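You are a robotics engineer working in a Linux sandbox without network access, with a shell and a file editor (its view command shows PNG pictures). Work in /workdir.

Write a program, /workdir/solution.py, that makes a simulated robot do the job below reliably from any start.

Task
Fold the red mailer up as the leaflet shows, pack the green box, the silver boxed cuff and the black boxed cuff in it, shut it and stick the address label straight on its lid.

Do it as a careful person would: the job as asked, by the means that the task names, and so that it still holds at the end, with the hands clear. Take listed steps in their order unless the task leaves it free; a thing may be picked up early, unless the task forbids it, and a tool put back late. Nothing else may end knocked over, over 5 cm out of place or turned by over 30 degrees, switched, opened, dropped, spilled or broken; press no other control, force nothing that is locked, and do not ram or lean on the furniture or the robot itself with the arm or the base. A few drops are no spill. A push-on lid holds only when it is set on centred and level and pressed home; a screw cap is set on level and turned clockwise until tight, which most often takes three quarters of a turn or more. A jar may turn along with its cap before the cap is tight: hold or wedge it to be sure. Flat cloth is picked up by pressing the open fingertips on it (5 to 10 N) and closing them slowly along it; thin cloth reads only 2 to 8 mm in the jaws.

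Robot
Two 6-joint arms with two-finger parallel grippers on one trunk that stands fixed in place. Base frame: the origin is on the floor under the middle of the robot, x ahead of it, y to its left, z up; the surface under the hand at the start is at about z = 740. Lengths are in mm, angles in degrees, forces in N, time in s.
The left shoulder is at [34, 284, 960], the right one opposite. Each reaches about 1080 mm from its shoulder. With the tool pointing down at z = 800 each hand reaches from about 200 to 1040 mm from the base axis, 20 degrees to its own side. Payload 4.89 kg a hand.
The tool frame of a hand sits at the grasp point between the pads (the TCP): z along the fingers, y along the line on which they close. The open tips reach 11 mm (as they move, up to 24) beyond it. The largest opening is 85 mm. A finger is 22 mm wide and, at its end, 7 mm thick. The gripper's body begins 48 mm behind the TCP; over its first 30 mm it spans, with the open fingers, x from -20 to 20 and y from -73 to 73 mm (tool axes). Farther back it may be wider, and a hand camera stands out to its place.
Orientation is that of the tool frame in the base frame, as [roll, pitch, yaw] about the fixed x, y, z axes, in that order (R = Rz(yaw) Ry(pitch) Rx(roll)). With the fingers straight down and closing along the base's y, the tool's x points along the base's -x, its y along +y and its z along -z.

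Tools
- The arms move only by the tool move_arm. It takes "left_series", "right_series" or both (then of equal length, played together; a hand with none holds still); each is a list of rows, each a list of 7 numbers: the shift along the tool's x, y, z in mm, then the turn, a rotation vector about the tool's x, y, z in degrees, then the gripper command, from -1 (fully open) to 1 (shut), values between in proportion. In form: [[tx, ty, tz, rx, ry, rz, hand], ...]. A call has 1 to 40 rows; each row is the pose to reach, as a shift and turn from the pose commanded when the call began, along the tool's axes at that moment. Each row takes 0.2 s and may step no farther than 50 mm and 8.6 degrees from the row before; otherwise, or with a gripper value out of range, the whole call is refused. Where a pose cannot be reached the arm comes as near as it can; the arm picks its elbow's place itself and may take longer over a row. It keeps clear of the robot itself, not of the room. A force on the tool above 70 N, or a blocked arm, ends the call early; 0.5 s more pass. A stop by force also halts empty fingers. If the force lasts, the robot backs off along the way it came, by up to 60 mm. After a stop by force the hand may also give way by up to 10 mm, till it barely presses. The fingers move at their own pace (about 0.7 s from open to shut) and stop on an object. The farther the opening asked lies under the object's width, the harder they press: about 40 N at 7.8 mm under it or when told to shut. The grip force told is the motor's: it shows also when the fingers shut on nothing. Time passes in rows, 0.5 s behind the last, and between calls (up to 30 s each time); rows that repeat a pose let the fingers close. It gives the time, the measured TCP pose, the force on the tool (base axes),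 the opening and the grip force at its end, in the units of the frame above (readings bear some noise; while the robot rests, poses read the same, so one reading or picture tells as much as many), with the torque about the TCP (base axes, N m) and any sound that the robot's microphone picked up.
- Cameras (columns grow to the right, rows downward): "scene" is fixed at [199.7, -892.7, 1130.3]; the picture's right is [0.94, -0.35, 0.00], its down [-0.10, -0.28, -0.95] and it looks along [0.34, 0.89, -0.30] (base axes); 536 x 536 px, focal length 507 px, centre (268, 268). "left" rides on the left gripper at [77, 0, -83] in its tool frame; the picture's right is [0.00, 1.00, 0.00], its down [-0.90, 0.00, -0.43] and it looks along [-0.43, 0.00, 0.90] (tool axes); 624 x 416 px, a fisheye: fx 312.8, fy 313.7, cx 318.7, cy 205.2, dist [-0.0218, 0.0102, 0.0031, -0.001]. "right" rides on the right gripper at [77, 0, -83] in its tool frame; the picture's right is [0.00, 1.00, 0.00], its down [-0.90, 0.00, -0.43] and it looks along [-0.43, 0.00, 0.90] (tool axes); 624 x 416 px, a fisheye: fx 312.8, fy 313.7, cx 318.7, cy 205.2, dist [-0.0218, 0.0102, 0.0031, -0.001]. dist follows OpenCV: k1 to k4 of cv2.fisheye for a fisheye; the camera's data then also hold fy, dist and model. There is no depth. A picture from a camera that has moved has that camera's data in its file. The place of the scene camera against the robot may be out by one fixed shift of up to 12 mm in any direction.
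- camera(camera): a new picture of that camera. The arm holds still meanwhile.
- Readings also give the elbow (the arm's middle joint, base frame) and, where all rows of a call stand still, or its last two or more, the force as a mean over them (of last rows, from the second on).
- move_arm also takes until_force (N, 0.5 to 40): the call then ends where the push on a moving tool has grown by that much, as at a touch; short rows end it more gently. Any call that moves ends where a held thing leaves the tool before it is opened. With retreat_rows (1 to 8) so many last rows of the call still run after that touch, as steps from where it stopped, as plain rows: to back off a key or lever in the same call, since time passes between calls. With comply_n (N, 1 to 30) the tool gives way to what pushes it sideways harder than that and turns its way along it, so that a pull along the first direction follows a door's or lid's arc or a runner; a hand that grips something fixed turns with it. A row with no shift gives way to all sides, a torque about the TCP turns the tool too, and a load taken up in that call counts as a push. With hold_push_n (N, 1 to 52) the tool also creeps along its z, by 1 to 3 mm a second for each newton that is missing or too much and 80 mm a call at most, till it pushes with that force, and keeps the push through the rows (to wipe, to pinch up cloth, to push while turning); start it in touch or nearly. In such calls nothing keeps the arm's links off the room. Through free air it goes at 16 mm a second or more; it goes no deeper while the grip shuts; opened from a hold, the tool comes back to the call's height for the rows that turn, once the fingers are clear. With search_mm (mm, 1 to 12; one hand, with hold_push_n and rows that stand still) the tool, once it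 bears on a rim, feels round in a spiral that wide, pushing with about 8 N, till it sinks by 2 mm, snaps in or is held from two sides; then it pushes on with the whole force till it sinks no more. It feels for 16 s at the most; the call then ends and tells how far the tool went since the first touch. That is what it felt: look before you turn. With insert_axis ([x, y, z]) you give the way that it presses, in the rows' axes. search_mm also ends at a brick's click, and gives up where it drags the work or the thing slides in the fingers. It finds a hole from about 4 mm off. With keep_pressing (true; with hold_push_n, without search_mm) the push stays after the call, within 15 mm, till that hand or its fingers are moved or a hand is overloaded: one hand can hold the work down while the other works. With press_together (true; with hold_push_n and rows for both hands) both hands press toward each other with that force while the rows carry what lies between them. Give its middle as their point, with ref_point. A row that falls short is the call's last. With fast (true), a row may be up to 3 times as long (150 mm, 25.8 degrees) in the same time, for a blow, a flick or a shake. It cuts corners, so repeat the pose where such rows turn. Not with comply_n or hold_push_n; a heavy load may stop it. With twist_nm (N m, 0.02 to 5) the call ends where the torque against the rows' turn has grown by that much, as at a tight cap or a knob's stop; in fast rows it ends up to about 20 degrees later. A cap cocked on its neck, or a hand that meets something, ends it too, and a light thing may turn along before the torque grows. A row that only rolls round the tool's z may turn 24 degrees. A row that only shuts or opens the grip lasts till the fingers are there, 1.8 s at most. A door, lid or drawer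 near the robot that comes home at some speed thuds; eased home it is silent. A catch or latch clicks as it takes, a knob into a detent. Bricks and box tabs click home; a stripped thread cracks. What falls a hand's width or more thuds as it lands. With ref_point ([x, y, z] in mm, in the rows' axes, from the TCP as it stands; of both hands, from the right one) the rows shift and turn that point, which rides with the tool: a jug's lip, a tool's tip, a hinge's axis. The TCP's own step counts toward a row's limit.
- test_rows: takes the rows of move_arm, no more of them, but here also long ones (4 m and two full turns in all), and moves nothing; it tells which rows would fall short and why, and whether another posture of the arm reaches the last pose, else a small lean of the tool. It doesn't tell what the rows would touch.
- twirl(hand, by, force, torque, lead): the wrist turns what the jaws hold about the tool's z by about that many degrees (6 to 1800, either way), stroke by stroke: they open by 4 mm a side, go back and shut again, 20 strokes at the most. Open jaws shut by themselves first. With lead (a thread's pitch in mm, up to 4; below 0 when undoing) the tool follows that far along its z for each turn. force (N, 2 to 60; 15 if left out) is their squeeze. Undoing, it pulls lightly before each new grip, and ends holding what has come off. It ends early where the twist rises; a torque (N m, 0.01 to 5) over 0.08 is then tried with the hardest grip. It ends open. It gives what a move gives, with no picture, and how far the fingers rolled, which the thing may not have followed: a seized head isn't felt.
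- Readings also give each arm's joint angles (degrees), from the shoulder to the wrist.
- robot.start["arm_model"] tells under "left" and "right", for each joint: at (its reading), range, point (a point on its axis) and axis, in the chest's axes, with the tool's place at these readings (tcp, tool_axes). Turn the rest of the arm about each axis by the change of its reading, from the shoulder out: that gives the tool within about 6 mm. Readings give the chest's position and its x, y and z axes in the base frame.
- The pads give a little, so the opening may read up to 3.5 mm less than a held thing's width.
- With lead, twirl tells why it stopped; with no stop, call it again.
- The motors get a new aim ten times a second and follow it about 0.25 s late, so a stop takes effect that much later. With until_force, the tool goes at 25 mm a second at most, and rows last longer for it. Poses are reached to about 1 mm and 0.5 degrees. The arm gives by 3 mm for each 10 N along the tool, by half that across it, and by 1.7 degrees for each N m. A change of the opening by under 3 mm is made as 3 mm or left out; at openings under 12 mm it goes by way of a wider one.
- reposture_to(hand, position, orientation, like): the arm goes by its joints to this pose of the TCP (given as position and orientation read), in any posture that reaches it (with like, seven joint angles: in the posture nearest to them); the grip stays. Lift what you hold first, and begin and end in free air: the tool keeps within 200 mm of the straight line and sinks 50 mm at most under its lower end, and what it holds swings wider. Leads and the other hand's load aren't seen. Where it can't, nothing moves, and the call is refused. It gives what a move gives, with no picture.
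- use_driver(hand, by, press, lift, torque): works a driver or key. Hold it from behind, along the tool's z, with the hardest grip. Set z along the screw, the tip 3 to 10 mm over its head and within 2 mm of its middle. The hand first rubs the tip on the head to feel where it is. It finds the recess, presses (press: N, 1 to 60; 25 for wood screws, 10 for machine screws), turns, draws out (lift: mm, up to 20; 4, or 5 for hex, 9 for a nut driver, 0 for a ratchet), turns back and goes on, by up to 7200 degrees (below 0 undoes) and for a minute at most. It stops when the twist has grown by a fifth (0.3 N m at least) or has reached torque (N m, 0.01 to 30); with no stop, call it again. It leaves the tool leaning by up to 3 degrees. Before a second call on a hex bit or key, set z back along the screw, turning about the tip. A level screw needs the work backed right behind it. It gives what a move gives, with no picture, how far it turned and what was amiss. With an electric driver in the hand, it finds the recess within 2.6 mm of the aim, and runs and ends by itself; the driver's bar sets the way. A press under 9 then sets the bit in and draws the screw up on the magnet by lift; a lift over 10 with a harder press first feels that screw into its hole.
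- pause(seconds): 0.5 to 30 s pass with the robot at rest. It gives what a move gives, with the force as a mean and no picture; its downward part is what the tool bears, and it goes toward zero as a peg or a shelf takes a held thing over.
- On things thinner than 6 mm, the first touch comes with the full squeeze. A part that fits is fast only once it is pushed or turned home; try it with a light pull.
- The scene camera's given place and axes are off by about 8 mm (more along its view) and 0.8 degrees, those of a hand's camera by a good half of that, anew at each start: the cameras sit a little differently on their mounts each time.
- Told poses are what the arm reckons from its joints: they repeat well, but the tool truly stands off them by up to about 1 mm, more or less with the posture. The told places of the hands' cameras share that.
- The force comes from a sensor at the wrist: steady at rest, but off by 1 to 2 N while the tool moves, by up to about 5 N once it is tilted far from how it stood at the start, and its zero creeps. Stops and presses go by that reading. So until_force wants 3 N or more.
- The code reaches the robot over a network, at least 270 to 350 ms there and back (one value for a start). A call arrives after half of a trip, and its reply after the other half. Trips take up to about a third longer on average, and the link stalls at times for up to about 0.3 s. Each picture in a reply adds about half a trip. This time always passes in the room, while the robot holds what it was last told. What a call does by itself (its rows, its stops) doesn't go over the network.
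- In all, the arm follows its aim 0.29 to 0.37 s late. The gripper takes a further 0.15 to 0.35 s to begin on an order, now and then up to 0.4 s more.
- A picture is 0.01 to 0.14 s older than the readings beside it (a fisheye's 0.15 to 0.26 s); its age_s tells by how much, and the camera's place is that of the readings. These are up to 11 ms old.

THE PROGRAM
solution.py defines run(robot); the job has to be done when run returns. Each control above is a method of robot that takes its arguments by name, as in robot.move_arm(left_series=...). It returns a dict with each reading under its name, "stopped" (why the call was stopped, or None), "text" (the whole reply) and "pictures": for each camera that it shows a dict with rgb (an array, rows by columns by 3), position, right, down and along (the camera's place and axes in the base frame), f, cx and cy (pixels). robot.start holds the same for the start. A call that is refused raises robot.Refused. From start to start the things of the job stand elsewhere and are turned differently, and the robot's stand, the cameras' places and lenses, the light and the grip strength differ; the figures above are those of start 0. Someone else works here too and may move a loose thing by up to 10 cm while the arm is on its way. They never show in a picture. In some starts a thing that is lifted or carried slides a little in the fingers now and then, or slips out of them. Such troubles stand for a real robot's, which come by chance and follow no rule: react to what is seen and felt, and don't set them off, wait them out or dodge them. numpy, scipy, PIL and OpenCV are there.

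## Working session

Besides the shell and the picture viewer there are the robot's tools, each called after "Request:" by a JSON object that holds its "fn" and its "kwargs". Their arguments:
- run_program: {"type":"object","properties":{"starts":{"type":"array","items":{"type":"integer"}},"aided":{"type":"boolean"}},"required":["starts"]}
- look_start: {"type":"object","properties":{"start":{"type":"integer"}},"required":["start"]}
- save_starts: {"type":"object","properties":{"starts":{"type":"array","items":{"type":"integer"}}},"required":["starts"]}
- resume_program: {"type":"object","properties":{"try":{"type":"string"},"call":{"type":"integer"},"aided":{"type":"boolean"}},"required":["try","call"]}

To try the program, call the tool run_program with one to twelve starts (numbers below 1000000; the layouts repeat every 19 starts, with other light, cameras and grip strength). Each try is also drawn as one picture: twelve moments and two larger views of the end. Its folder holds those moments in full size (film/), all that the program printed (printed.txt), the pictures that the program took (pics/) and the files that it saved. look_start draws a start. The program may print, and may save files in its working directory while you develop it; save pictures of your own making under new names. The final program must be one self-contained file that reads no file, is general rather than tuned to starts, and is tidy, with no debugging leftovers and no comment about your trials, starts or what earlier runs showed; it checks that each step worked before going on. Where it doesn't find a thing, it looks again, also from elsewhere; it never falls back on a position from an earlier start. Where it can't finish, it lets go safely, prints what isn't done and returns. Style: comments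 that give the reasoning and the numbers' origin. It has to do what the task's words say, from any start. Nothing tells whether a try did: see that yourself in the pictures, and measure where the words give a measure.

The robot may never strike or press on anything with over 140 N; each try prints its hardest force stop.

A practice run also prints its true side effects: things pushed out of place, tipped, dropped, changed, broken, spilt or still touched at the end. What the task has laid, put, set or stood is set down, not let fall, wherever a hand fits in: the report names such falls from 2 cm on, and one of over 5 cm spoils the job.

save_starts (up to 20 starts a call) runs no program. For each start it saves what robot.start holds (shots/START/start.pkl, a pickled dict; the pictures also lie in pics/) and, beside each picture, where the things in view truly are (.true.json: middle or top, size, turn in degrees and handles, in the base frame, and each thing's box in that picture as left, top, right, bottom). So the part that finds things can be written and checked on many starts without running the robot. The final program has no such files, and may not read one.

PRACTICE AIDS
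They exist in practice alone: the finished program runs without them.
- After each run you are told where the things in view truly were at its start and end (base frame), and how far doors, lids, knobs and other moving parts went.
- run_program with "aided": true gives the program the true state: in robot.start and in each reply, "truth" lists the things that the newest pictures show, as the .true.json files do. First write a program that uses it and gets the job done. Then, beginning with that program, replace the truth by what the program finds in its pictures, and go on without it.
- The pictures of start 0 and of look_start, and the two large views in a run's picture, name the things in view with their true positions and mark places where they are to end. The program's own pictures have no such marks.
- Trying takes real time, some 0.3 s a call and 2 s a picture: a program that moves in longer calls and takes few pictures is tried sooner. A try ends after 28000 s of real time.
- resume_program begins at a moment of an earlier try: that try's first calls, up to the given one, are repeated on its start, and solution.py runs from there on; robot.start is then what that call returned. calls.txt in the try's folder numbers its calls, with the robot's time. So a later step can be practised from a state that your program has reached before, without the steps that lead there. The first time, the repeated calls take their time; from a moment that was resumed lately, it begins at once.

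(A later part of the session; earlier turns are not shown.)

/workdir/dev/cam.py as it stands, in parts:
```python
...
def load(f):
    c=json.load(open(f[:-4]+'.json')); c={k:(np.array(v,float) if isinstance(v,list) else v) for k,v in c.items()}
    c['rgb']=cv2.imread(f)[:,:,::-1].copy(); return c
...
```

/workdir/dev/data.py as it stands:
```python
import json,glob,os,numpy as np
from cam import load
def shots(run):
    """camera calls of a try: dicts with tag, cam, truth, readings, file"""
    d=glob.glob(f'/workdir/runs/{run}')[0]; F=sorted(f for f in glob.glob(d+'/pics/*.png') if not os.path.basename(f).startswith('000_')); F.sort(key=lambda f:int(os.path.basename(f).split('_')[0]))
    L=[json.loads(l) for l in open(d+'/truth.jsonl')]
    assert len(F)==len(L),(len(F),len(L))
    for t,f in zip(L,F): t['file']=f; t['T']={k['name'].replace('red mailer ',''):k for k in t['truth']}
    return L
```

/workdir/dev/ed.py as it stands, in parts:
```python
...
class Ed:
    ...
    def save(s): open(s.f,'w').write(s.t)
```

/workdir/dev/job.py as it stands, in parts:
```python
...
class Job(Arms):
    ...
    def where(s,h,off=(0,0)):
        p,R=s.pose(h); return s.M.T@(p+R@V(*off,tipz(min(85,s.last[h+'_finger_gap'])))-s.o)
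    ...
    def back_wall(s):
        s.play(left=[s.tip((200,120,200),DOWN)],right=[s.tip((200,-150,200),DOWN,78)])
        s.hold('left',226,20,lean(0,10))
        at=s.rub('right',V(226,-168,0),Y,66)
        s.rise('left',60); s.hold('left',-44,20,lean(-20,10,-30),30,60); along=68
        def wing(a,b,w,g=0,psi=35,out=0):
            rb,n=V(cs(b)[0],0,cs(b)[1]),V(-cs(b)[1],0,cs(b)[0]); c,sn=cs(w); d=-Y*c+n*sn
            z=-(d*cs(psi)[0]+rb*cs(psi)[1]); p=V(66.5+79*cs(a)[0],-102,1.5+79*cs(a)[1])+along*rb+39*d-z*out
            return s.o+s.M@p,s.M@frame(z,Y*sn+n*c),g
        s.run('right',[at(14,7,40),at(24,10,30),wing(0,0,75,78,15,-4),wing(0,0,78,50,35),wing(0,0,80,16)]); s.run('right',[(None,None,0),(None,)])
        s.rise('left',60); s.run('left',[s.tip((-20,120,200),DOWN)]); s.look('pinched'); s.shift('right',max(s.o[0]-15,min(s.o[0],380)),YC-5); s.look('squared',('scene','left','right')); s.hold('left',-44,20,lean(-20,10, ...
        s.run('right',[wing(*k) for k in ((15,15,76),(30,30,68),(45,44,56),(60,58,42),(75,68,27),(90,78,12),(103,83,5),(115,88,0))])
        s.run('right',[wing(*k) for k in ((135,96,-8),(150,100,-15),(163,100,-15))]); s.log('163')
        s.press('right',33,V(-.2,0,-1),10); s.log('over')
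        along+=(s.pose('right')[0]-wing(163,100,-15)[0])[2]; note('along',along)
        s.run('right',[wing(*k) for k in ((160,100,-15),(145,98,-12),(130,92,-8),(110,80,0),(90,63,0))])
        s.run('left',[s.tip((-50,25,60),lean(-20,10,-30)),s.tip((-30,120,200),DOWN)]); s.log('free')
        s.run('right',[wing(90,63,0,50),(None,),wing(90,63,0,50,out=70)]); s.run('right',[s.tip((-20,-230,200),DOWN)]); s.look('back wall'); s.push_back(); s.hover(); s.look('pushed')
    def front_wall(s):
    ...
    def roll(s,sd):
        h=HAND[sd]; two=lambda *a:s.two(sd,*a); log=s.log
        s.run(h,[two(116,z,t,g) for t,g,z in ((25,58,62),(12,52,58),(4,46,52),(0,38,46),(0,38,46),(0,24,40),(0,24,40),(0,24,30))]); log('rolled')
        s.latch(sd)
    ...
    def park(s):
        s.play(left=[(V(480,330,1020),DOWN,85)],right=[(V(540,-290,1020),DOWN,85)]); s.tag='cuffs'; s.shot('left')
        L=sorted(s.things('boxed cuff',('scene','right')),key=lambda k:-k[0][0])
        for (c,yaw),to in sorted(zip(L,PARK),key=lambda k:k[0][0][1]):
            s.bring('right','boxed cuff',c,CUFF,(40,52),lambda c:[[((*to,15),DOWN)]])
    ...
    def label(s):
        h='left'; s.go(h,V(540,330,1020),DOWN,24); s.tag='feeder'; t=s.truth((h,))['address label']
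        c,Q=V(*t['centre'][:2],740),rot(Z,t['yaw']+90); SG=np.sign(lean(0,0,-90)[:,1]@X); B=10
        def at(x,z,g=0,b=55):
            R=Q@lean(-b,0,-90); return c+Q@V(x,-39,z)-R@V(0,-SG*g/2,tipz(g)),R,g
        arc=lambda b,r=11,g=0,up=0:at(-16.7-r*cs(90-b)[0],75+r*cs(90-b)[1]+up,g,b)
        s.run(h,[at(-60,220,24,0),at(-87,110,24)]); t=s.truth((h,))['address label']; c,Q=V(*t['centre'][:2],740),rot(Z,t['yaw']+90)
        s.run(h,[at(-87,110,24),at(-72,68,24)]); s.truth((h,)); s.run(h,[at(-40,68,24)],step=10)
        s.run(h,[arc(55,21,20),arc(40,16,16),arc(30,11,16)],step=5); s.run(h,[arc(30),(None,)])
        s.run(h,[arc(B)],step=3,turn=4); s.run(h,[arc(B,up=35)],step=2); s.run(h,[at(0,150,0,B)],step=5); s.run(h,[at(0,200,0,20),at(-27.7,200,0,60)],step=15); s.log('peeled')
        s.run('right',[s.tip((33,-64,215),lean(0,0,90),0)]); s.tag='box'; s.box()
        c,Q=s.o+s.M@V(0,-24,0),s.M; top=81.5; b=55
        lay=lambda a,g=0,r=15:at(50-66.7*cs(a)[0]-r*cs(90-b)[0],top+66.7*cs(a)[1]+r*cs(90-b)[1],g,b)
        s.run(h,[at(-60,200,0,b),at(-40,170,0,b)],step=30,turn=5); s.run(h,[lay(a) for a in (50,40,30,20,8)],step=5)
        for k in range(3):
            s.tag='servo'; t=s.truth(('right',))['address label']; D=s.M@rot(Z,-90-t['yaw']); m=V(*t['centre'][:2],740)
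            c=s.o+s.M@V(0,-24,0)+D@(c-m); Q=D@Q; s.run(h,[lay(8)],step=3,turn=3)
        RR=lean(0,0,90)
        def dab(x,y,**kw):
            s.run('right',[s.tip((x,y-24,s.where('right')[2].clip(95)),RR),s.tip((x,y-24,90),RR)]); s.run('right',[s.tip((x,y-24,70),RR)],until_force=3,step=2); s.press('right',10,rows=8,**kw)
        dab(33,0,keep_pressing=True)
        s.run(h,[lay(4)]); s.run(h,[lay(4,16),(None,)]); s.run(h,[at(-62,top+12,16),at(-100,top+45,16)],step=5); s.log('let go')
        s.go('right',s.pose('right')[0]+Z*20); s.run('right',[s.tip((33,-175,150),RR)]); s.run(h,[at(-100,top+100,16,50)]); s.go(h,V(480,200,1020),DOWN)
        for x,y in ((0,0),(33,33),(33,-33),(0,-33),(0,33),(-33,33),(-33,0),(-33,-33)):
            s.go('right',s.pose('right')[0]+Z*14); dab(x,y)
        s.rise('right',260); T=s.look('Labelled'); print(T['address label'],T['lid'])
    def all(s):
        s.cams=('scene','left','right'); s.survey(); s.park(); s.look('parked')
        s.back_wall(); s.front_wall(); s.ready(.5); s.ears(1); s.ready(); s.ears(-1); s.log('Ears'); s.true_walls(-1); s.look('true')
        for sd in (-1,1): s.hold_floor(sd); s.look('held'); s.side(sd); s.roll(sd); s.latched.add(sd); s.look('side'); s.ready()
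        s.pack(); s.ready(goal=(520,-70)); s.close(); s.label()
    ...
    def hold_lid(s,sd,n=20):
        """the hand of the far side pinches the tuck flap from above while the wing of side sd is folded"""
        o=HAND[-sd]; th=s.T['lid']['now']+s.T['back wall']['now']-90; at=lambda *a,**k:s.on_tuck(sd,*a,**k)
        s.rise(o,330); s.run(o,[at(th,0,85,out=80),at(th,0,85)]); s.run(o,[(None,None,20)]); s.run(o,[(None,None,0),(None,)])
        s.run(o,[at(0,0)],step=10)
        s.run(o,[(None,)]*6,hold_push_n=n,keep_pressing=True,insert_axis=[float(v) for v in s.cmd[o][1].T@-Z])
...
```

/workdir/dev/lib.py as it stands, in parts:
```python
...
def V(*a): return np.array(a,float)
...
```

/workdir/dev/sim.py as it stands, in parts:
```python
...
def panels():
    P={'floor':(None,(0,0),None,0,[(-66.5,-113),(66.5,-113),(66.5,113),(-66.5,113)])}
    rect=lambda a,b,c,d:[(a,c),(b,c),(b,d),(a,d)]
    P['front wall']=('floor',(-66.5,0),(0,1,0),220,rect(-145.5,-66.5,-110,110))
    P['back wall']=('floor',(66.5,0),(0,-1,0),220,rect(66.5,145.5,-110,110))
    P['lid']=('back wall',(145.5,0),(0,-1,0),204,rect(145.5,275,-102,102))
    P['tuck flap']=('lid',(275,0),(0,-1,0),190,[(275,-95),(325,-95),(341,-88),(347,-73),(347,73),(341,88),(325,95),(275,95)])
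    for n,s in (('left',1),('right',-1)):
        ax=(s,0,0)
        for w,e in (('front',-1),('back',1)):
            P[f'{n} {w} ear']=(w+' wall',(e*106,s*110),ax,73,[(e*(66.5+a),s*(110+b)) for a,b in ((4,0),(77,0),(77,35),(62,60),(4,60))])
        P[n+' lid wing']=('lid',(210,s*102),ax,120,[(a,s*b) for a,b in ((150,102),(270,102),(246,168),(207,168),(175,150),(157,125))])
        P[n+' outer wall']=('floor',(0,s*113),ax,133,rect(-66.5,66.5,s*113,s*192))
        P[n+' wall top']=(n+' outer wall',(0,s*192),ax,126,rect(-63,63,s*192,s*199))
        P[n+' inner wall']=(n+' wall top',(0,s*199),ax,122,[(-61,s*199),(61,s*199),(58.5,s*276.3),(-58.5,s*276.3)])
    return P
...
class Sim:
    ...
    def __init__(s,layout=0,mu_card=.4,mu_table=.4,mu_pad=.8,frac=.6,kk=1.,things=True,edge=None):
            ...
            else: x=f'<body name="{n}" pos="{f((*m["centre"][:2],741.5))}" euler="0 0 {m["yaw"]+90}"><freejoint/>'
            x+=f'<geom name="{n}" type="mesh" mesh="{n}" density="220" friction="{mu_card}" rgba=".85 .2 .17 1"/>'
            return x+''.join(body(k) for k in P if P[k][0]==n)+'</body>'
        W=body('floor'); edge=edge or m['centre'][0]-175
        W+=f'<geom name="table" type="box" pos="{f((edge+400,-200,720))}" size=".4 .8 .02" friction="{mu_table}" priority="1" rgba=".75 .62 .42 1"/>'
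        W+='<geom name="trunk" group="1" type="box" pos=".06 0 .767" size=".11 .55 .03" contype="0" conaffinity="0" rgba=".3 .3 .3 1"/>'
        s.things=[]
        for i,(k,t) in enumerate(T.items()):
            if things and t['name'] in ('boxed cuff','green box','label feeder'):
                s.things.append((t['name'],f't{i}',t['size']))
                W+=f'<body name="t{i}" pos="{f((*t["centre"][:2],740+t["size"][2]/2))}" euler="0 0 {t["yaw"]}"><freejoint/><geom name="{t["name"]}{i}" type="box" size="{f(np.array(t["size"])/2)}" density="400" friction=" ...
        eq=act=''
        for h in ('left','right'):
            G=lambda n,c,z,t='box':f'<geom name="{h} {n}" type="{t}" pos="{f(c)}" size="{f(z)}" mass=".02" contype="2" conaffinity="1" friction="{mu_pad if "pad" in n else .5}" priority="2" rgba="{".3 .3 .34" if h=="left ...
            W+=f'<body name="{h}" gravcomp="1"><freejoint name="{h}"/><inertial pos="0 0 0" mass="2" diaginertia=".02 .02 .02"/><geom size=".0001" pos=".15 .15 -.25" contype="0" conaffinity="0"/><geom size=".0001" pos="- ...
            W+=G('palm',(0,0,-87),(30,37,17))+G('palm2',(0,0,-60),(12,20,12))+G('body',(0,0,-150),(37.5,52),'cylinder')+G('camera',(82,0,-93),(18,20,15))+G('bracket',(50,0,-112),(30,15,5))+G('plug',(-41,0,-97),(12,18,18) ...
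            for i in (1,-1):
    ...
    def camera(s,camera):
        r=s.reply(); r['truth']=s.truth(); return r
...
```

View /workdir/tmp/a.png

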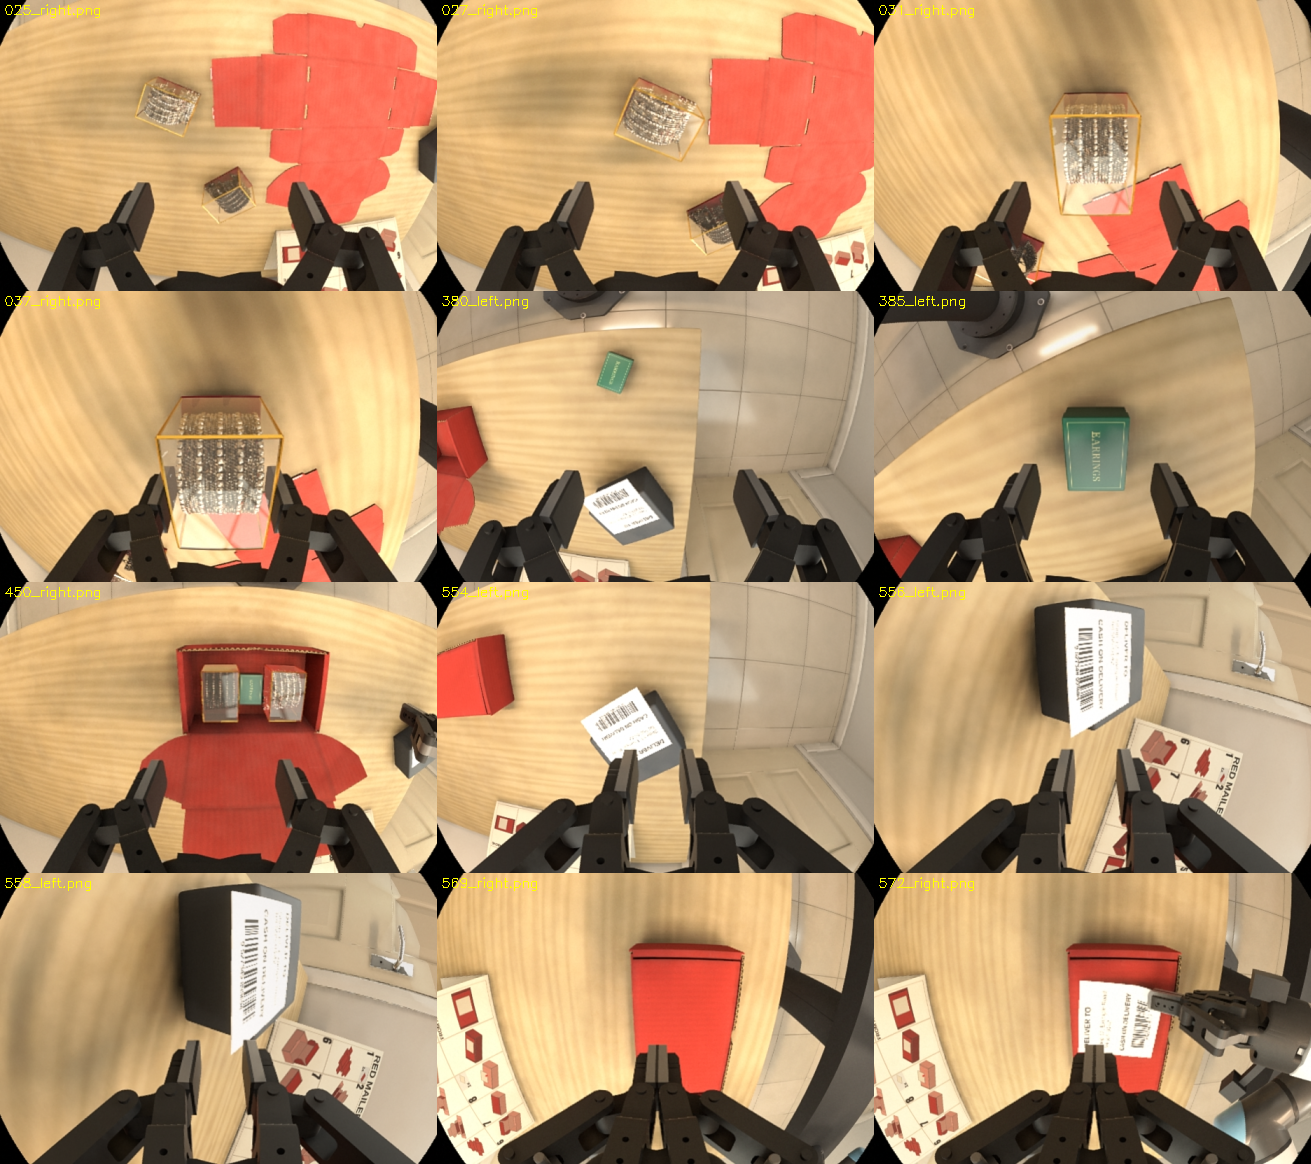

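```bash
cd /workdir/dev; cat ../shots/0/pics/000_left.json; echo; ls -d ../runs/06[2-9]*| tr '\n' ' '; python - <<'E'
import numpy as np,glob,json,cv2
from cam import *
H=np.zeros((120,120))
for s in range(19):
    o=[]
    for n in ('scene','left','right'):
        f=f'../shots/{s}/pics/000_{n}.png'; c=load(f); I=c['rgb'].astype(float); R,G,B=I[...,0],I[...,1],I[...,2]
        a=(R-G)/(R+G+20); b=(G-B)/(G+B+20); ok=I.max(2)>50
        H+=np.histogram2d(b[ok],a[ok],120,[[-.3,.5],[-.5,.8]])[0]
        red=a>.3; wood=(a>.03)&(a<.2)&(b>.13)
        o.append(f"red {np.median(I[red],0).astype(int) if red.any() else 0} {np.percentile(a[red],[10,50]).round(2) if red.any() else 0} wood {np.median(I[wood],0).astype(int)} {np.percentile(a[wood],[50,95]).round(2)}")
    if s%3==0: print(s,*o,sep=' | ')
im=(np.log1p(H)/np.log1p(H).max()*255).astype(np.uint8); im=cv2.resize(cv2.applyColorMap(im,cv2.COLORMAP_JET),(650,400),interpolation=cv2.INTER_NEAREST)
for v in np.arange(-.4,.8,.1): cv2.putText(im,f'{v:.1f}',(int((v+.5)*500)-10,395),0,.35,(255,255,255))
for v in np.arange(-.2,.5,.1): cv2.putText(im,f'{v:.1f}',(0,int((v+.3)*500)+4),0,.35,(255,255,255))
cv2.imwrite('../tmp/a.png',im)
E
```

```text
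{"position": [577.7, 169.3, 1086.8], "right": [-0.0015, 1.0, -0.0003], "down": [0.9022, 0.0015, 0.4313], "along": [0.4313, 0.0005, -0.9022], "f": 312.8, "cx": 318.7, "cy": 205.2, "fy": 313.7, "dist": [-0.0218, 0.0102, 0.0031, -0.001], "model": "fisheye", "age_s": 0.187}
../runs/062_start1 ../runs/062_start12 ../runs/062_start16 ../runs/062_start2 ../runs/062_start9 ../runs/063_start1 ../runs/063_start12 ../runs/063_start16 ../runs/063_start2 ../runs/063_start9 ../runs/064_start1 ../runs/064_start12 ../runs/064_start6 ../runs/064_start9 ../runs/065_start1 ../runs/065_start14 ../runs/065_start6 ../runs/065_start9 ../runs/066_start9 ../runs/067_start1 ../runs/068_start1 ../runs/069_start0 ../runs/069_start14 ../runs/069_start8 ../runs/069_start9 0 | red [207  89  74] [0.35 0.37] wood [183 159 115] [0.07 0.08] | red [208  83  67] [0.38 0.4 ] wood [185 152 107] [0.09 0.11] | red [254 110  86] [0.35 0.38] wood [232 187 125] [0.1  0.11]
3 | red [213  86  75] [0.37 0.39] wood [183 155 115] [0.08 0.1 ] | red [212  86  75] [0.37 0.4 ] wood [206 175 129] [0.08 0.09] | red [203  81  69] [0.38 0.4 ] wood [168 138  99] [0.09 0.1 ]
6 | red [164  64  53] [0.38 0.4 ] wood [145 119  85] [0.09 0.11] | red [191  76  64] [0.38 0.4 ] wood [183 153 110] [0.09 0.1 ] | red [209  79  65] [0.4  0.42] wood [179 141  96] [0.11 0.12]
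9 | red [174  68  59] [0.38 0.4 ] wood [149 121  88] [0.09 0.16] | red [176  70  64] [0.38 0.4 ] wood [158 131  97] [0.09 0.1 ] | red [169  64  54] [0.39 0.42] wood [147 117  84] [0.1  0.11]
12 | red [164  64  54] [0.37 0.4 ] wood [145 119  85] [0.09 0.11] | red [210  83  69] [0.39 0.41] wood [187 156 112] [0.09 0.1 ] | red [211  83  69] [0.38 0.41] wood [187 153 107] [0.09 0.11]
15 | red [172  70  59] [0.36 0.39] wood [152 128  92] [0.08 0.09] | red [232 102  89] [0.35 0.37] wood [210 189 139] [0.05 0.07] | red [245 102  87] [0.37 0.39] wood [201 169 120] [0.08 0.1 ]
18 | red [203  77  61] [0.39 0.42] wood [181 145 100] [0.1  0.12] | red [186  68  53] [0.4  0.43] wood [180 141  97] [0.11 0.13] | red [249  95  75] [0.4  0.42] wood [214 163 110] [0.13 0.14]
```

View /workdir/tmp/a.png

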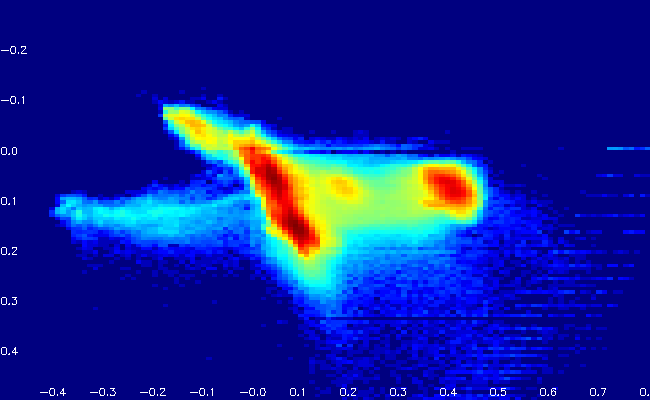

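```bash
mkdir -p /workdir/src; cd /workdir/src; cat > p1.py <<'E'
"""Fold a red mailer, pack it, shut it and label it.

Units are mm, degrees and N. The "mailer frame" has its origin on the table under the middle of the
mailer's floor, x toward the lid's hinge and y to the left. A side is +1 (left) or -1 (right).
"""
import re

import cv2
import numpy as np
from scipy.spatial.transform import Rotation

TABLE = 740.0                       # height of the table top, from the robot's data sheet
X, Y, Z = np.eye(3)
DOWN = np.diag([-1.0, 1.0, -1.0])   # fingers down, closing along y, camera toward the robot
HAND = {1: 'left', -1: 'right'}
CAMERAS = ('scene', 'left', 'right')

# Outer sizes (length, width, height) of the things to handle.
CUFF = (84, 58, 68)
GREEN = (55, 40, 22)
FEEDER = (118, 120, 75)
LABEL = 100                         # edge of the square label


class Trouble(Exception):
    """A step did not do what it should."""


class Slip(Trouble):
    """A carried thing has left the fingers."""


# ---------------------------------------------------------------------------------------- geometry

def vec(*values):
    return np.array(values, float)


def unit(v):
    return np.asarray(v, float) / np.linalg.norm(v)


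def cos_sin(degrees):
    return np.cos(np.radians(degrees)), np.sin(np.radians(degrees))


def rot(axis, degrees):
    return cv2.Rodrigues(unit(axis) * np.radians(degrees))[0]


def frame(z, y):
    """Tool orientation with the fingers along z, closing as nearly along y as that allows."""
    z = unit(z)
    y = unit(y - z * (y @ z))
    return np.column_stack([np.cross(y, z), y, z])


def lean(toward_x=0.0, toward_y=0.0, yaw=0.0):
    """Orientation of a downward tool that is turned by yaw and whose wrist then leans over."""
    tilt = np.hypot(toward_x, toward_y)
    return (rot((-toward_y, toward_x, 0), tilt) if tilt else np.eye(3)) @ rot(Z, yaw) @ DOWN


def lean_of(R):
    """The three arguments of lean() that give R."""
    up = -R[:, 2]
    toward = up[:2] / max(np.hypot(*up[:2]), 1e-9) * np.degrees(np.arccos(np.clip(up[2], -1, 1)))
    turn = (lean(*toward) @ DOWN).T @ R @ DOWN
    return vec(*toward, np.degrees(np.arctan2(turn[1, 0], turn[0, 0])))


def angle_between(A, B):
    return np.degrees(Rotation.from_matrix(A.T @ B).magnitude())


def blend(A, B, share):
    """Orientation part of the way from A to B. Wide turns go through yaw 0, as the wrist must."""
    if angle_between(A, B) > 60:
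        return lean(*((1 - share) * lean_of(A) + share * lean_of(B)))
    return A @ Rotation.from_rotvec(Rotation.from_matrix(A.T @ B).as_rotvec() * share).as_matrix()


def tip_reach(gap):
    """How far the fingertips stand beyond the TCP: 11 mm open, swinging out on 57.5 mm links."""
    return np.sqrt(57.5 ** 2 - (gap / 2 - 5.7) ** 2) - 33


E
cat > p2.py <<'E'
# ------------------------------------------------------------------------------------------ models

class Prism:
    """A convex outline with a thickness. Its sides show its colour unless they are cut card."""

    def __init__(self, outline, low, high, cut=lambda middle: False, spacing=6.0):
        a = np.array(outline, float)
        b = np.roll(a, -1, 0)
        out = (b - a)[:, ::-1] * (1, -1) / np.linalg.norm(b - a, axis=1)[:, None]
        out *= np.sign(np.sum(out * (a - a.mean(0)), 1))[:, None]
        self.normals = np.vstack([Z, -Z, np.column_stack([out, np.zeros(len(a))])])
        self.offsets = np.r_[high, -low, np.sum(out * a, 1)]
        self.coloured = np.array([True, True] + [not cut(m) for m in (a + b) / 2])
        edges = [(vec(*p, z), vec(*q, z)) for p, q in zip(a, b) for z in (low, high)]
        edges += [(vec(*p, low), vec(*p, high)) for p in a]
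        # Evenly spaced points on the edges, and the edge's direction at each.
        spread = [(p + (q - p) * (k + 0.5) / n, unit(q - p)) for p, q in edges
                  for n in [int(np.linalg.norm(q - p) / spacing)] for k in range(n)]
        self.points, self.along = map(np.array, zip(*spread))
        # A coarse grid of points within, for the wide search.
        grid = np.stack(np.meshgrid(*[np.arange(u + 2 * spacing, v, 4 * spacing)
                                      for u, v in zip(a.min(0), a.max(0))]), -1).reshape(-1, 2)
        grid = grid[(grid @ out.T < self.offsets[2:]).all(1)]
        self.within = np.column_stack([grid, np.full(len(grid), (low + high) / 2)])

    def hit(self, origin, rays):
        """Distance at which each ray enters (inf for a miss), and whether it meets colour there."""
        closing = self.normals @ rays.T
        t = (self.offsets - self.normals @ origin)[:, None] / np.where(closing == 0, 1e-9, closing)
        entry = np.where(closing < 0, t, -np.inf)
        near, far = entry.max(0), np.where(closing >= 0, t, np.inf).min(0)
        return np.where((near < far) & (near > 0), near, np.inf), self.coloured[entry.argmax(0)]


def rectangle(x0, x1, y0, y1):
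    return [(x0, y0), (x1, y0), (x1, y1), (x0, y1)]


def blank():
    """The die-cut blank lying flat, as measured: name -> (parent, point on crease, axis, outline).

    A positive turn about the axis folds a panel the way the leaflet shows, 90 degrees being home.
    """
    tuck = [(275, 95), (325, 95), (341, 88), (347, 73)]
    panels = {
        'floor': (None, None, None, rectangle(-66.5, 66.5, -113, 113)),
        'front': ('floor', (-66.5, 0), Y, rectangle(-145.5, -66.5, -110, 110)),
        'back': ('floor', (66.5, 0), -Y, rectangle(66.5, 145.5, -110, 110)),
        'lid': ('back', (145.5, 0), -Y, rectangle(145.5, 275, -102, 102)),
        'tuck': ('lid', (275, 0), -Y, tuck + [(x, -y) for x, y in tuck[::-1]]),
    }
    ear = [(70.5, 110), (143.5, 110), (143.5, 145), (128.5, 170), (70.5, 170)]
    wing = [(150, 102), (270, 102), (246, 168), (207, 168), (175, 150), (157, 125)]
    for side, name in HAND.items():
        for part, parent, crease, outline in (
                ('front ear', 'front', 110, [(-x, y) for x, y in ear]),
                ('back ear', 'back', 110, ear),
                ('wing', 'lid', 102, wing),
                ('outer', 'floor', 113, rectangle(-66.5, 66.5, 113, 192)),
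                ('rim', f'{name} outer', 192, rectangle(-63, 63, 192, 199)),
                ('inner', f'{name} rim', 199, [(-61, 199), (61, 199), (58.5, 276.3), (-58.5, 276.3)])):
            panels[f'{name} {part}'] = (parent, (0, side * crease), side * X,
                                        [(x, side * y) for x, y in outline])
    return panels


class Model:
    """A thing that stands on the table. Its state is x, y, yaw and then the angles of its creases."""

    def __init__(self, colour, prisms):
        self.colour, self.prisms = colour, prisms

    def places(self, state):
        """Rotation and offset of each prism in the base frame."""
        return [(rot(Z, state[2]), vec(*state[:2], TABLE))] * len(self.prisms)


class Mailer(Model):
    def __init__(self, colour):
        self.panels = blank()
        self.creases = list(self.panels)[1:]
        prisms = []
        for name, (_, _, _, outline) in self.panels.items():
            folds = [(vec(*point), axis) for other, (parent, point, axis, _) in self.panels.items()
                     if parent and name in (other, parent)]
            prisms.append(Prism(outline, -1.5, 1.5, lambda middle: all(
                abs((middle - point) @ axis[1::-1]) > 0.1 for point, axis in folds)))
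        super().__init__(colour, prisms)

    def places(self, state):
        at = {'floor': (rot(Z, state[2]), vec(*state[:2], TABLE + 1.5))}
        for name, angle in zip(self.creases, state[3:]):
            parent, point, axis, _ = self.panels[name]
            (R, offset), turn, point = at[parent], rot(axis, angle), vec(*point, 0)
            at[name] = R @ turn, offset + R @ (point - turn @ point)
        return list(at.values())


# Colour tests. Each is positive on its colour and negative elsewhere, whatever the brightness.
# Red against green is 0.35 or more on the card and under 0.15 on the wood and on cut edges.

def contrast(rgb, a, b):
    return (rgb[..., a] - rgb[..., b]) / (rgb[..., a] + rgb[..., b] + 20)


def red(rgb):
    return contrast(rgb, 0, 1) - 0.26


def green(rgb):
    """The arm's light blue caps have more green than red too, but they have more blue still."""
    return np.minimum(contrast(rgb, 1, 0) - 0.06, 2 * contrast(rgb, 1, 2) - 0.03)


def black(rgb):
    """The grippers: dark and without colour."""
    return np.minimum((95 - rgb.max(-1)) / 255, 0.12 - np.abs(contrast(rgb, 0, 2)))


def block(size):
    return Prism(rectangle(-size[0] / 2, size[0] / 2, -size[1] / 2, size[1] / 2), 0, size[2], spacing=3.0)


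MAILER = Mailer(red)
GREEN_BOX = Model(green, [block(GREEN)])


# ------------------------------------------------------------------------------------------ vision

class View:
    """A picture and its camera. mount is the camera's error: a shift and a turn in its own axes."""

    def __init__(self, name, picture, mount):
        self.name, self.lens, self.mount = name, picture, mount
        self.rgb = np.asarray(picture['rgb'], np.float32)
        self.focal = vec(picture['f'], picture.get('fy') or picture['f'])
        self.centre = vec(picture['cx'], picture['cy'])
        self.dist = picture['dist'] if picture.get('model') == 'fisheye' else None
        self.told_axes = np.column_stack([picture[k] for k in ('right', 'down', 'along')])

    def place(self):
        return (self.lens['position'] + self.told_axes @ self.mount[:3],
                self.told_axes @ cv2.Rodrigues(np.radians(self.mount[3:]))[0])

    def stretch(self, angle):
        return 1 + sum(k * angle ** (2 * n + 2) for n, k in enumerate(self.dist))

    def project(self, points):
        origin, axes = self.place()
        p = (points - origin) @ axes
        if self.dist is None:
            return self.centre + self.focal * p[..., :2] / np.maximum(p[..., 2:], 1)
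        off_axis = np.linalg.norm(p[..., :2], axis=-1, keepdims=True) + 1e-9
        angle = np.minimum(np.arctan2(off_axis, p[..., 2:]), 1.5)
        return self.centre + self.focal * p[..., :2] / off_axis * angle * self.stretch(angle)

    def rays(self, pixels):
        q = (pixels - self.centre) / self.focal
        depth = np.ones_like(q[..., :1])
        if self.dist is not None:
            angle = radius = np.linalg.norm(q, axis=-1, keepdims=True) + 1e-9
            for _ in range(4):
                angle = radius / self.stretch(angle)
            q, depth = q / radius * np.sin(angle), np.cos(angle)
        return np.concatenate([q, depth], -1) @ self.place()[1].T

    def on_level(self, pixels, height):
        """Where the rays through these pixels are at that height over the table."""
        origin, rays = self.place()[0], self.rays(pixels)
        return origin + rays * (TABLE + height - origin[2]) / np.minimum(rays[..., 2:], -1e-6)

    def shows(self, pixels):
        """The fisheye's corners are blind from 1.06 focal lengths out."""
        inside = ((pixels > 3) & (pixels < vec(*self.rgb.shape[1::-1]) - 4)).all(-1)
        return inside & (np.linalg.norm((pixels - self.centre) / self.focal, axis=-1) < 1.03)

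    def sample(self, pixels, image=None):
        """Values at a two-dimensional array of pixel positions; zero outside the picture."""
        return cv2.remap(self.rgb if image is None else image, pixels.astype(np.float32), None,
                         cv2.INTER_LINEAR)


class Outline:
    """The points at which a model's colour should end in a view, and where it is seen to end."""

    def __init__(self, model, state, view, reach):
        self.model, self.view = model, view
        self.part = np.concatenate([np.full(len(p.points), k) for k, p in enumerate(model.prisms)])
        self.points = np.vstack([p.points for p in model.prisms])
        places = model.places(state)
        world = self.world(places)
        along = np.vstack([p.along @ R.T for p, (R, _) in zip(model.prisms, places)])
        self.pixels = view.project(world)
        step = view.project(world + along) - self.pixels
        self.normal = step[:, ::-1] * (1, -1) / (np.linalg.norm(step, axis=1, keepdims=True) + 1e-9)
        self.keep(view.shows(self.pixels) & (np.linalg.norm(step, axis=1) > 0.15))
        self.keep(self.borders(places))
        self.measure(reach)

    def world(self, places):
        R, offset = map(np.array, zip(*places))
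        return np.einsum('nij,nj->ni', R[self.part], self.points) + offset[self.part]

    def keep(self, which):
        self.part, self.points = self.part[which], self.points[which]
        self.pixels, self.normal = self.pixels[which], self.normal[which]

    def across(self, offsets):
        return self.pixels[:, None] + self.normal[:, None] * np.asarray(offsets)[:, None]

    def borders(self, places):
        """Cast rays beside each point: it counts if its own colour lies on one side only."""
        rays = self.view.rays(self.across((-2.5, -0.4, 0.4, 2.0))).reshape(-1, 3)
        origin = self.view.place()[0]
        hits = [p.hit(R.T @ (origin - offset), rays @ R) for p, (R, offset) in zip(self.model.prisms, places)]
        depth, coloured = map(np.array, zip(*hits))
        first = depth.argmin(0)
        lit = (coloured & np.isfinite(depth))[first, np.arange(len(rays))].reshape(-1, 4)
        own = first.reshape(-1, 4) == self.part[:, None]
        outward = (lit == (True, True, False, False)).all(1) & own[:, 1]
        inward = (lit == (False, False, True, True)).all(1) & own[:, 2]
        self.normal[inward] *= -1
        return outward | inward

    def measure(self, reach):
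        """miss: pixels from each point outward to the colour's end (nan if none within reach)."""
        offsets = np.arange(-reach - 2.5, reach + 2.6, 0.5)
        self.miss, self.hidden = np.zeros(0), np.zeros(0, bool)
        if not len(self.pixels):
            return
        rgb = self.view.sample(self.across(offsets))
        lit = self.model.colour(rgb) > 0
        ends = lit[:, 4:-6] & lit[:, 2:-8] & ~lit[:, 5:-5] & ~lit[:, 6:-4]
        at = np.where(ends, np.abs(offsets[4:-6] + 0.25), np.inf).argmin(1) + 4
        near = rgb[np.arange(len(at))[:, None], at[:, None] + np.arange(-4, 6)]
        # Blur mixes the two colours; the share of the inner one places the edge within a pixel.
        change = near[:, 0] - near[:, -1]
        share = np.einsum('nkc,nc->nk', near - near[:, -1:], change) / (np.sum(change ** 2, 1)[:, None] + 1)
        miss = offsets[at - 4] - 0.25 + 0.5 * np.clip(share, 0, 1).sum(1)
        middle = len(offsets) // 2
        self.hidden = (black(rgb[:, middle - 4:middle + 5:4]) > 0).any(1)
        self.miss = np.where(ends.any(1) & (black(near[:, -1]) < 0) & ~self.hidden, miss, np.nan)

    def shift(self, places):
        """How far outward the points lie if the model (or the camera) is placed otherwise."""
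        return np.sum((self.view.project(self.world(places)) - self.pixels) * self.normal, 1)


def fit(model, state, doubt, views, reaches=(12, 8, 5, 3, 2, 2), mounts=()):
    """Pull a model onto the colour's edges. doubt is the standard deviation of each state value.

    mounts lists (mount, doubt) for cameras whose errors are to be found along with it, in place.
    """
    state = np.array(state, float)
    unknowns = [(values, k, d[k]) for values, d in [(state, doubt), *mounts] for k in np.flatnonzero(d)]
    start = np.array([values[k] for values, k, _ in unknowns])
    prior = np.array([d for _, _, d in unknowns]) ** -2.0
    for reach in reaches:
        outlines = [Outline(model, state, view, reach) for view in views]
        miss = np.concatenate([o.miss for o in outlines])
        columns = []
        for values, k, _ in unknowns:
            values[k] += 0.01
            places = model.places(state)
            columns.append(np.concatenate([o.shift(places) for o in outlines]) / 0.01)
            values[k] -= 0.01
        seen = np.isfinite(miss)
        slopes, miss = np.array(columns).T[seen], miss[seen]
        pull = prior * (start - [values[k] for values, k, _ in unknowns])
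        step = np.zeros(len(unknowns))
        for _ in range(3):
            # Neighbouring points share their errors, so each counts as if it were good to 2 pixels.
            weighted = slopes.T / (1 + ((miss - slopes @ step) / (0.35 * reach)) ** 2) / 4
            step = np.linalg.solve(weighted @ slopes + np.diag(prior), weighted @ miss + pull)
        for (values, k, _), change in zip(unknowns, step):
            values[k] += change
    return state


def support(model, state, views, reach=2):
    """For each prism, the number of its outline points that are confirmed and that are in sight."""
    found, sight = np.zeros((2, len(model.prisms)))
    for view in views:
        outline = Outline(model, state, view, reach)
        np.add.at(found, outline.part, np.isfinite(outline.miss))
        np.add.at(sight, outline.part, ~outline.hidden)
    return found, sight


def search(model, state, views, span, turn):
    """Slide and turn the model over a coarse grid to where most of it lies on its colour."""
    steps = np.arange(-span, span + 1, span / 12)
    shifts = np.stack(np.meshgrid(steps, steps, 0), -1).reshape(-1, 1, 3)
    best = -np.inf, state
    # Other colours count against a place; a gripper, which may hide the thing, counts for nothing.
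    votes = [np.where(model.colour(v.rgb) > 0, 1, np.where(black(v.rgb) > 0, 0, -1)).astype(np.float32)
             for v in views]
    for yaw in state[2] + np.arange(-turn, turn + 1, 5):
        turned = np.r_[state[:2], yaw, state[3:]]
        points = shifts + np.vstack([p.within @ R.T + offset
                                     for p, (R, offset) in zip(model.prisms, model.places(turned))])
        score = sum(v.sample(v.project(points), vote).sum(1) for v, vote in zip(views, votes))
        if score.max() > best[0]:
            turned[:2] += shifts[score.argmax(), 0, :2]
            best = score.max(), turned
    return best[1]


E
cd ../dev; cat > vt.py <<'E'
import sys,time; sys.path.insert(0,'/workdir/dev')
from data import *
exec(open('/workdir/src/p1.py').read()+open('/workdir/src/p2.py').read())
np.set_printoptions(precision=1,suppress=True,linewidth=200)
TN={'front':'front wall','back':'back wall','tuck':'tuck flap'}
def tname(n): return TN.get(n,n.replace('wing','lid wing').replace('outer','outer wall').replace('inner','inner wall').replace('rim','wall top'))
def tstate(T):
    m=T['red mailer']; return np.r_[m['centre'][:2],m['yaw']+90,[T[tname(n)]['now'] if tname(n) in T else np.nan for n in MAILER.creases]]
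def merged(L):
    T={}
    for t in L: T.update(t['T'])
    return T
def mk(t,M): return View(t['cam'],load(t['file']),M[t['cam']])
def mounts(): return {c:np.zeros(6) for c in CAMERAS}
DOUBT={'scene':vec(12,12,12,.8,.8,.8),'left':vec(4,4,4,.5,.5,.5),'right':vec(4,4,4,.5,.5,.5)}
def calib(run,L=None):
    L=L or shots(run); S=[t for t in L if t['tag'] in('start','survey')]; M=mounts(); V=[mk(t,M) for t in S]
    x=search(MAILER,np.r_[450,0,0,np.zeros(16)],V[:6],200,45)
    x=fit(MAILER,x,np.r_[20,20,10,np.zeros(16)],V[3:6],(20,14,10))
    x=fit(MAILER,x,np.r_[20,20,10,np.zeros(16)],V,(16,12,8,5,3,2,2),[(M[c],DOUBT[c]) for c in CAMERAS])
    return L,M,V,x
def draw(model,x,v,sc=2,reach=3):
    im=cv2.resize(v.rgb[...,::-1].astype(np.uint8),None,fx=sc,fy=sc,interpolation=cv2.INTER_CUBIC); o=Outline(model,x,v,reach)
    for p,m,h in zip(o.pixels,o.miss,o.hidden): cv2.circle(im,tuple(int(u*16) for u in (p+.5)*sc-.5),20,(200,200,200) if h else (255,0,0) if np.isnan(m) else (0,160,0),-1,cv2.LINE_AA,4)
    return im
E
python - <<'E'
from vt import *
for run in ('069_start0','069_start14','069_start8','069_start9','065_start1','065_start6','063_start2','063_start16','064_start12'):
    t0=time.time(); L,M,V,x=calib(run); f,n=support(MAILER,x,V)
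    res=np.concatenate([Outline(MAILER,x,v,2).miss for v in V])
    print(run,x[:3]-tstate(merged(L[:3]))[:3],*M.values(),round(f.sum()/n.sum(),2),np.nanmean(res).round(2),np.nanstd(res).round(2),round(time.time()-t0,1))
E
```

```text
069_start0 [-1.2  0.2  0.7] [  0.6 -17.5 -11.   -1.1  -0.3   0.1] [-1.5  4.8  3.2  0.3  0.6  0.6] [ 1.8  1.4 -9.4  0.4  0.1 -0.1] 0.74 0.28 0.9 3.4
069_start14 [-3.   0.4 -0.2] [ -0.5  -9.9 -13.8  -0.6  -0.2   0.6] [-1.9  4.5  1.4  0.1  0.2 -0.1] [ 5.1  4.3 -2.9 -0.1  0.2 -1. ] 0.76 0.36 0.91 3.2
069_start8 [-0.4  0.4  0.1] [ -3.6 -17.8  14.4  -1.5   0.4  -0.4] [-8.4  3.5  4.3 -0.3 -0.1  0. ] [ 3.2 -0.1 -0.7 -0.1 -0.5 -0.3] 0.76 0.41 0.93 3.0
069_start9 [-1.2  1.1 -0.4] [-10.8  -9.2   2.2  -0.3   0.3   0.6] [-3.9  3.3 -0.7 -0.   0.8  0.3] [ 4.2 -2.6 -8.8  0.1  0.3 -0.1] 0.71 0.35 0.92 3.1
065_start1 [-0.  -1.   0.1] [ -5.2 -13.3 -16.3  -0.2   0.5   0. ] [-3.  -4.4 -5.3  0.   0.3  0.3] [ 6.2  3.4 -5.7 -0.1  0.  -0.2] 0.81 0.36 0.92 3.2
065_start6 [0.6 0.5 0. ] [  4.5 -20.4   7.   -0.5  -0.1   0.5] [ 3.1  1.9  0.1 -0.1 -0.5 -0.1] [-0.3  1.2  2.6  0.4  0.4 -0.2] 0.75 0.34 0.94 3.3
063_start2 [-1.7 -0.1  0.4] [  5.  -10.    3.4  -0.9   0.4   1.1] [ 1.7  0.2  0.9  0.1  0.1 -0. ] [ 2.9  2.8  7.2  0.1  0.2 -0.7] 0.74 0.25 0.88 3.2
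063_start16 [-0.1 -0.5  0.2] [-10.   -8.6   7.5  -0.8  -0.2   0.2] [-2.2  0.1 -0.8 -0.7 -0.3 -0.4] [-0.1 -3.3  7.5 -0.1  0.  -0.4] 0.74 0.27 0.88 3.4
064_start12 [-0.7 -0.5  0.5] [-0.9 -6.7 13.3 -0.3 -0.6 -0.4] [-1.6  1.6  2.5 -0.2  0.5  0.5] [ 0.9  4.  -0.3  0.  -0.1 -0.2] 0.74 0.38 0.94 3.3
```

```bash
cd /workdir/dev; cat > avg.py <<'E'
from vt import *
xs=np.arange(-160,360,.4); ys=np.arange(-290,290,.4); A=np.zeros((len(ys),len(xs),3)); W=np.zeros(A.shape[:2])+1e-6
for run in ('069_start0','069_start14','069_start8','069_start9','065_start1','065_start6','063_start2','063_start16','064_start12'):
    L,M,V,x=calib(run); R=rot(Z,x[2]); P=vec(*x[:2],743)+xs[None,:,None]*R[:,0]+ys[:,None,None]*R[:,1]
    for v in V[3:]:
        if v.name=='scene': continue
        px=v.project(P); I=v.sample(px); d=P-v.place()[0]; n=np.linalg.norm(d,axis=2)
        w=v.shows(px)*(cv2.erode((black(I)<0).astype(np.uint8),np.ones((9,9)))>0)*(-d[...,2]/n)**8/n**2*1e5
        A+=I*w[...,None]; W+=w
A/=W[...,None]; np.save('../tmp/blank.npy',A.astype(np.float32))
E
python avg.py; cat > ov.py <<'E'
from vt import *
A=np.load('../tmp/blank.npy'); A=(A+A[::-1])/2; im=A[...,::-1].astype(np.uint8).copy()
for n,(_,_,_,o) in MAILER.panels.items():
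    p=((np.array(o)+(160,290))/.4*16).astype(np.int32); cv2.polylines(im,[p],True,(255,0,0),1,cv2.LINE_AA,4)
cv2.imwrite('../tmp/a.png',im[690:])
E
python ov.py
```

```text
(no output)
```

View /workdir/tmp/a.png

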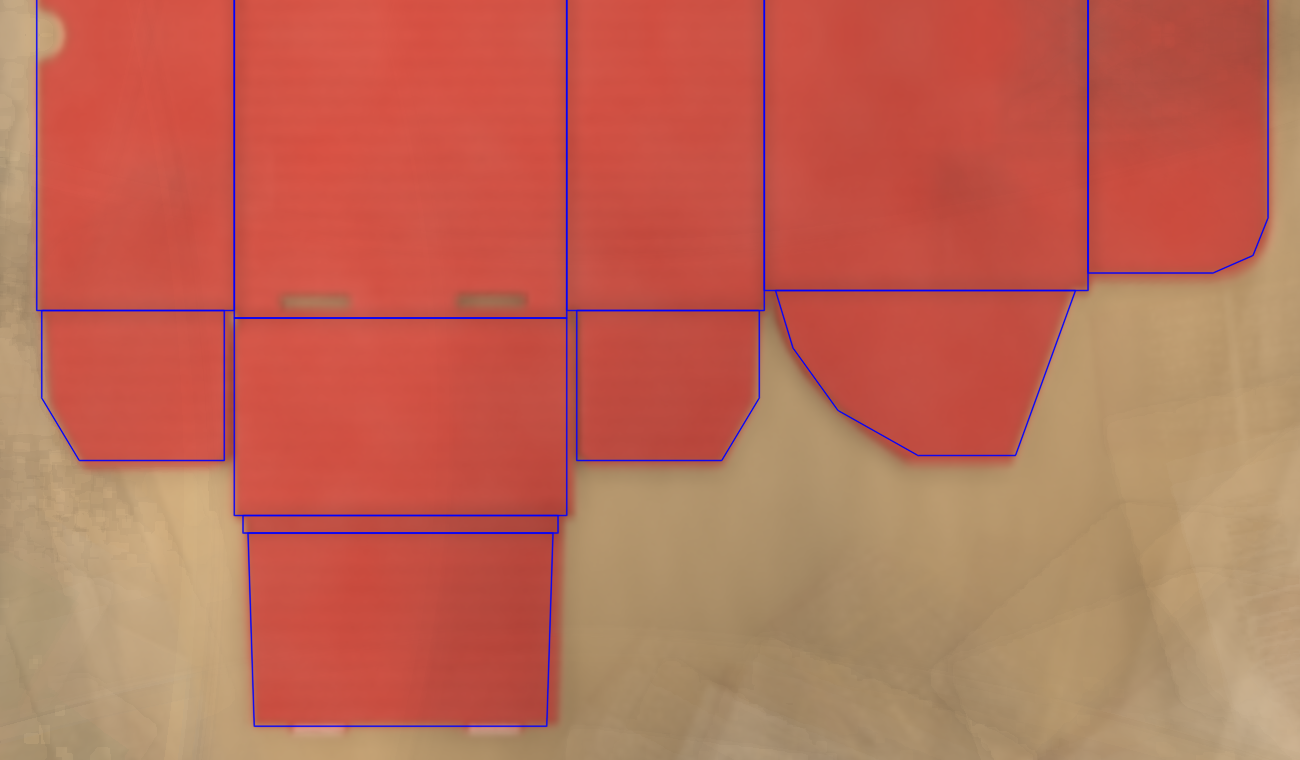

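```bash
cd /workdir/dev; python - <<'E'
from vt import *
from scipy.ndimage import map_coordinates as mc
acc={}
for s in range(19):
    T={}
    for f in glob.glob(f'../shots/{s}/pics/*.true.json'):
        for t in json.load(open(f))['things']: T[t['name'].replace('red mailer ','')]=t
    m=T['red mailer']; a=T['lid']['axis']; R=rot(Z,np.degrees(np.arctan2(a[0],-a[1])))
    for n,t in T.items():
        if 'pivot' in t: acc.setdefault(n,[]).append(np.r_[(np.array(t['centre'])-m['centre'])@R,(np.array(t['pivot'])-m['centre'])@R,t['size']])
for n,v in acc.items():
    if 'right' not in n: print(n,len(v),np.mean(v,0))
print(T['lid'],T['red mailer'],T['address label'],T['label feeder'],T['boxed cuff'],sep='\n')
A=np.load('../tmp/blank.npy'); A=(A+A[::-1])/2; r=red(A)
def edge(p,d):
    t=np.arange(-6,6,.1); P=(np.array(p)+t[:,None]*unit(d)+(160,290))/.4; v=mc(r,P[:,::-1].T,order=1); lv=(v[:10].mean()+v[-10:].mean())/2
    return np.array(p)+unit(d)*t[np.argmax(v<lv)]
for n,l in dict(front=[((-145,y),(-1,0)) for y in (30,100)],fear=[((-143,120),(-1,0)),((-143,140),(-1,0)),((-139,152),(-5,3)),((-131,165),(-5,3)),((-120,171),(0,1)),((-80,171),(0,1))],
  bear=[((143,130),(1,0)),((143,140),(1,0)),((139,152),(5,3)),((131,165),(5,3)),((120,171),(0,1)),((80,171),(0,1))],
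  outer=[((-67,182),(-1,0)),((67,182),(1,0))],inner=[((s*62,y),(s,0)) for y in (197,210,240,270) for s in (-1,1)]+[((0,276),(0,1))],
  wing=[((x,y),d) for x,y,d in ((154,120,(-3,1)),(157,128,(-2,1)),(165,138,(-3,2)),(175,150,(-1,1)),(187,159,(-2,3)),(200,168,(-1,2)),(215,170,(0,1)),(240,170,(0,1)),(249,160,(3,1)),(258,135,(3,1)),(267,110,(3,1)))],
  tuck=[((285,96),(0,1)),((320,96),(0,1)),((331,95),(1,3)),((341,89),(1,1)),((346,80),(3,1)),((347,60),(1,0)),((347,20),(1,0))]).items(): print(n,*[edge(*k) for k in l])
E
```

```text
Traceback (most recent call last):
  File "<stdin>", line 8, in <module>
KeyError: 'lid'
```

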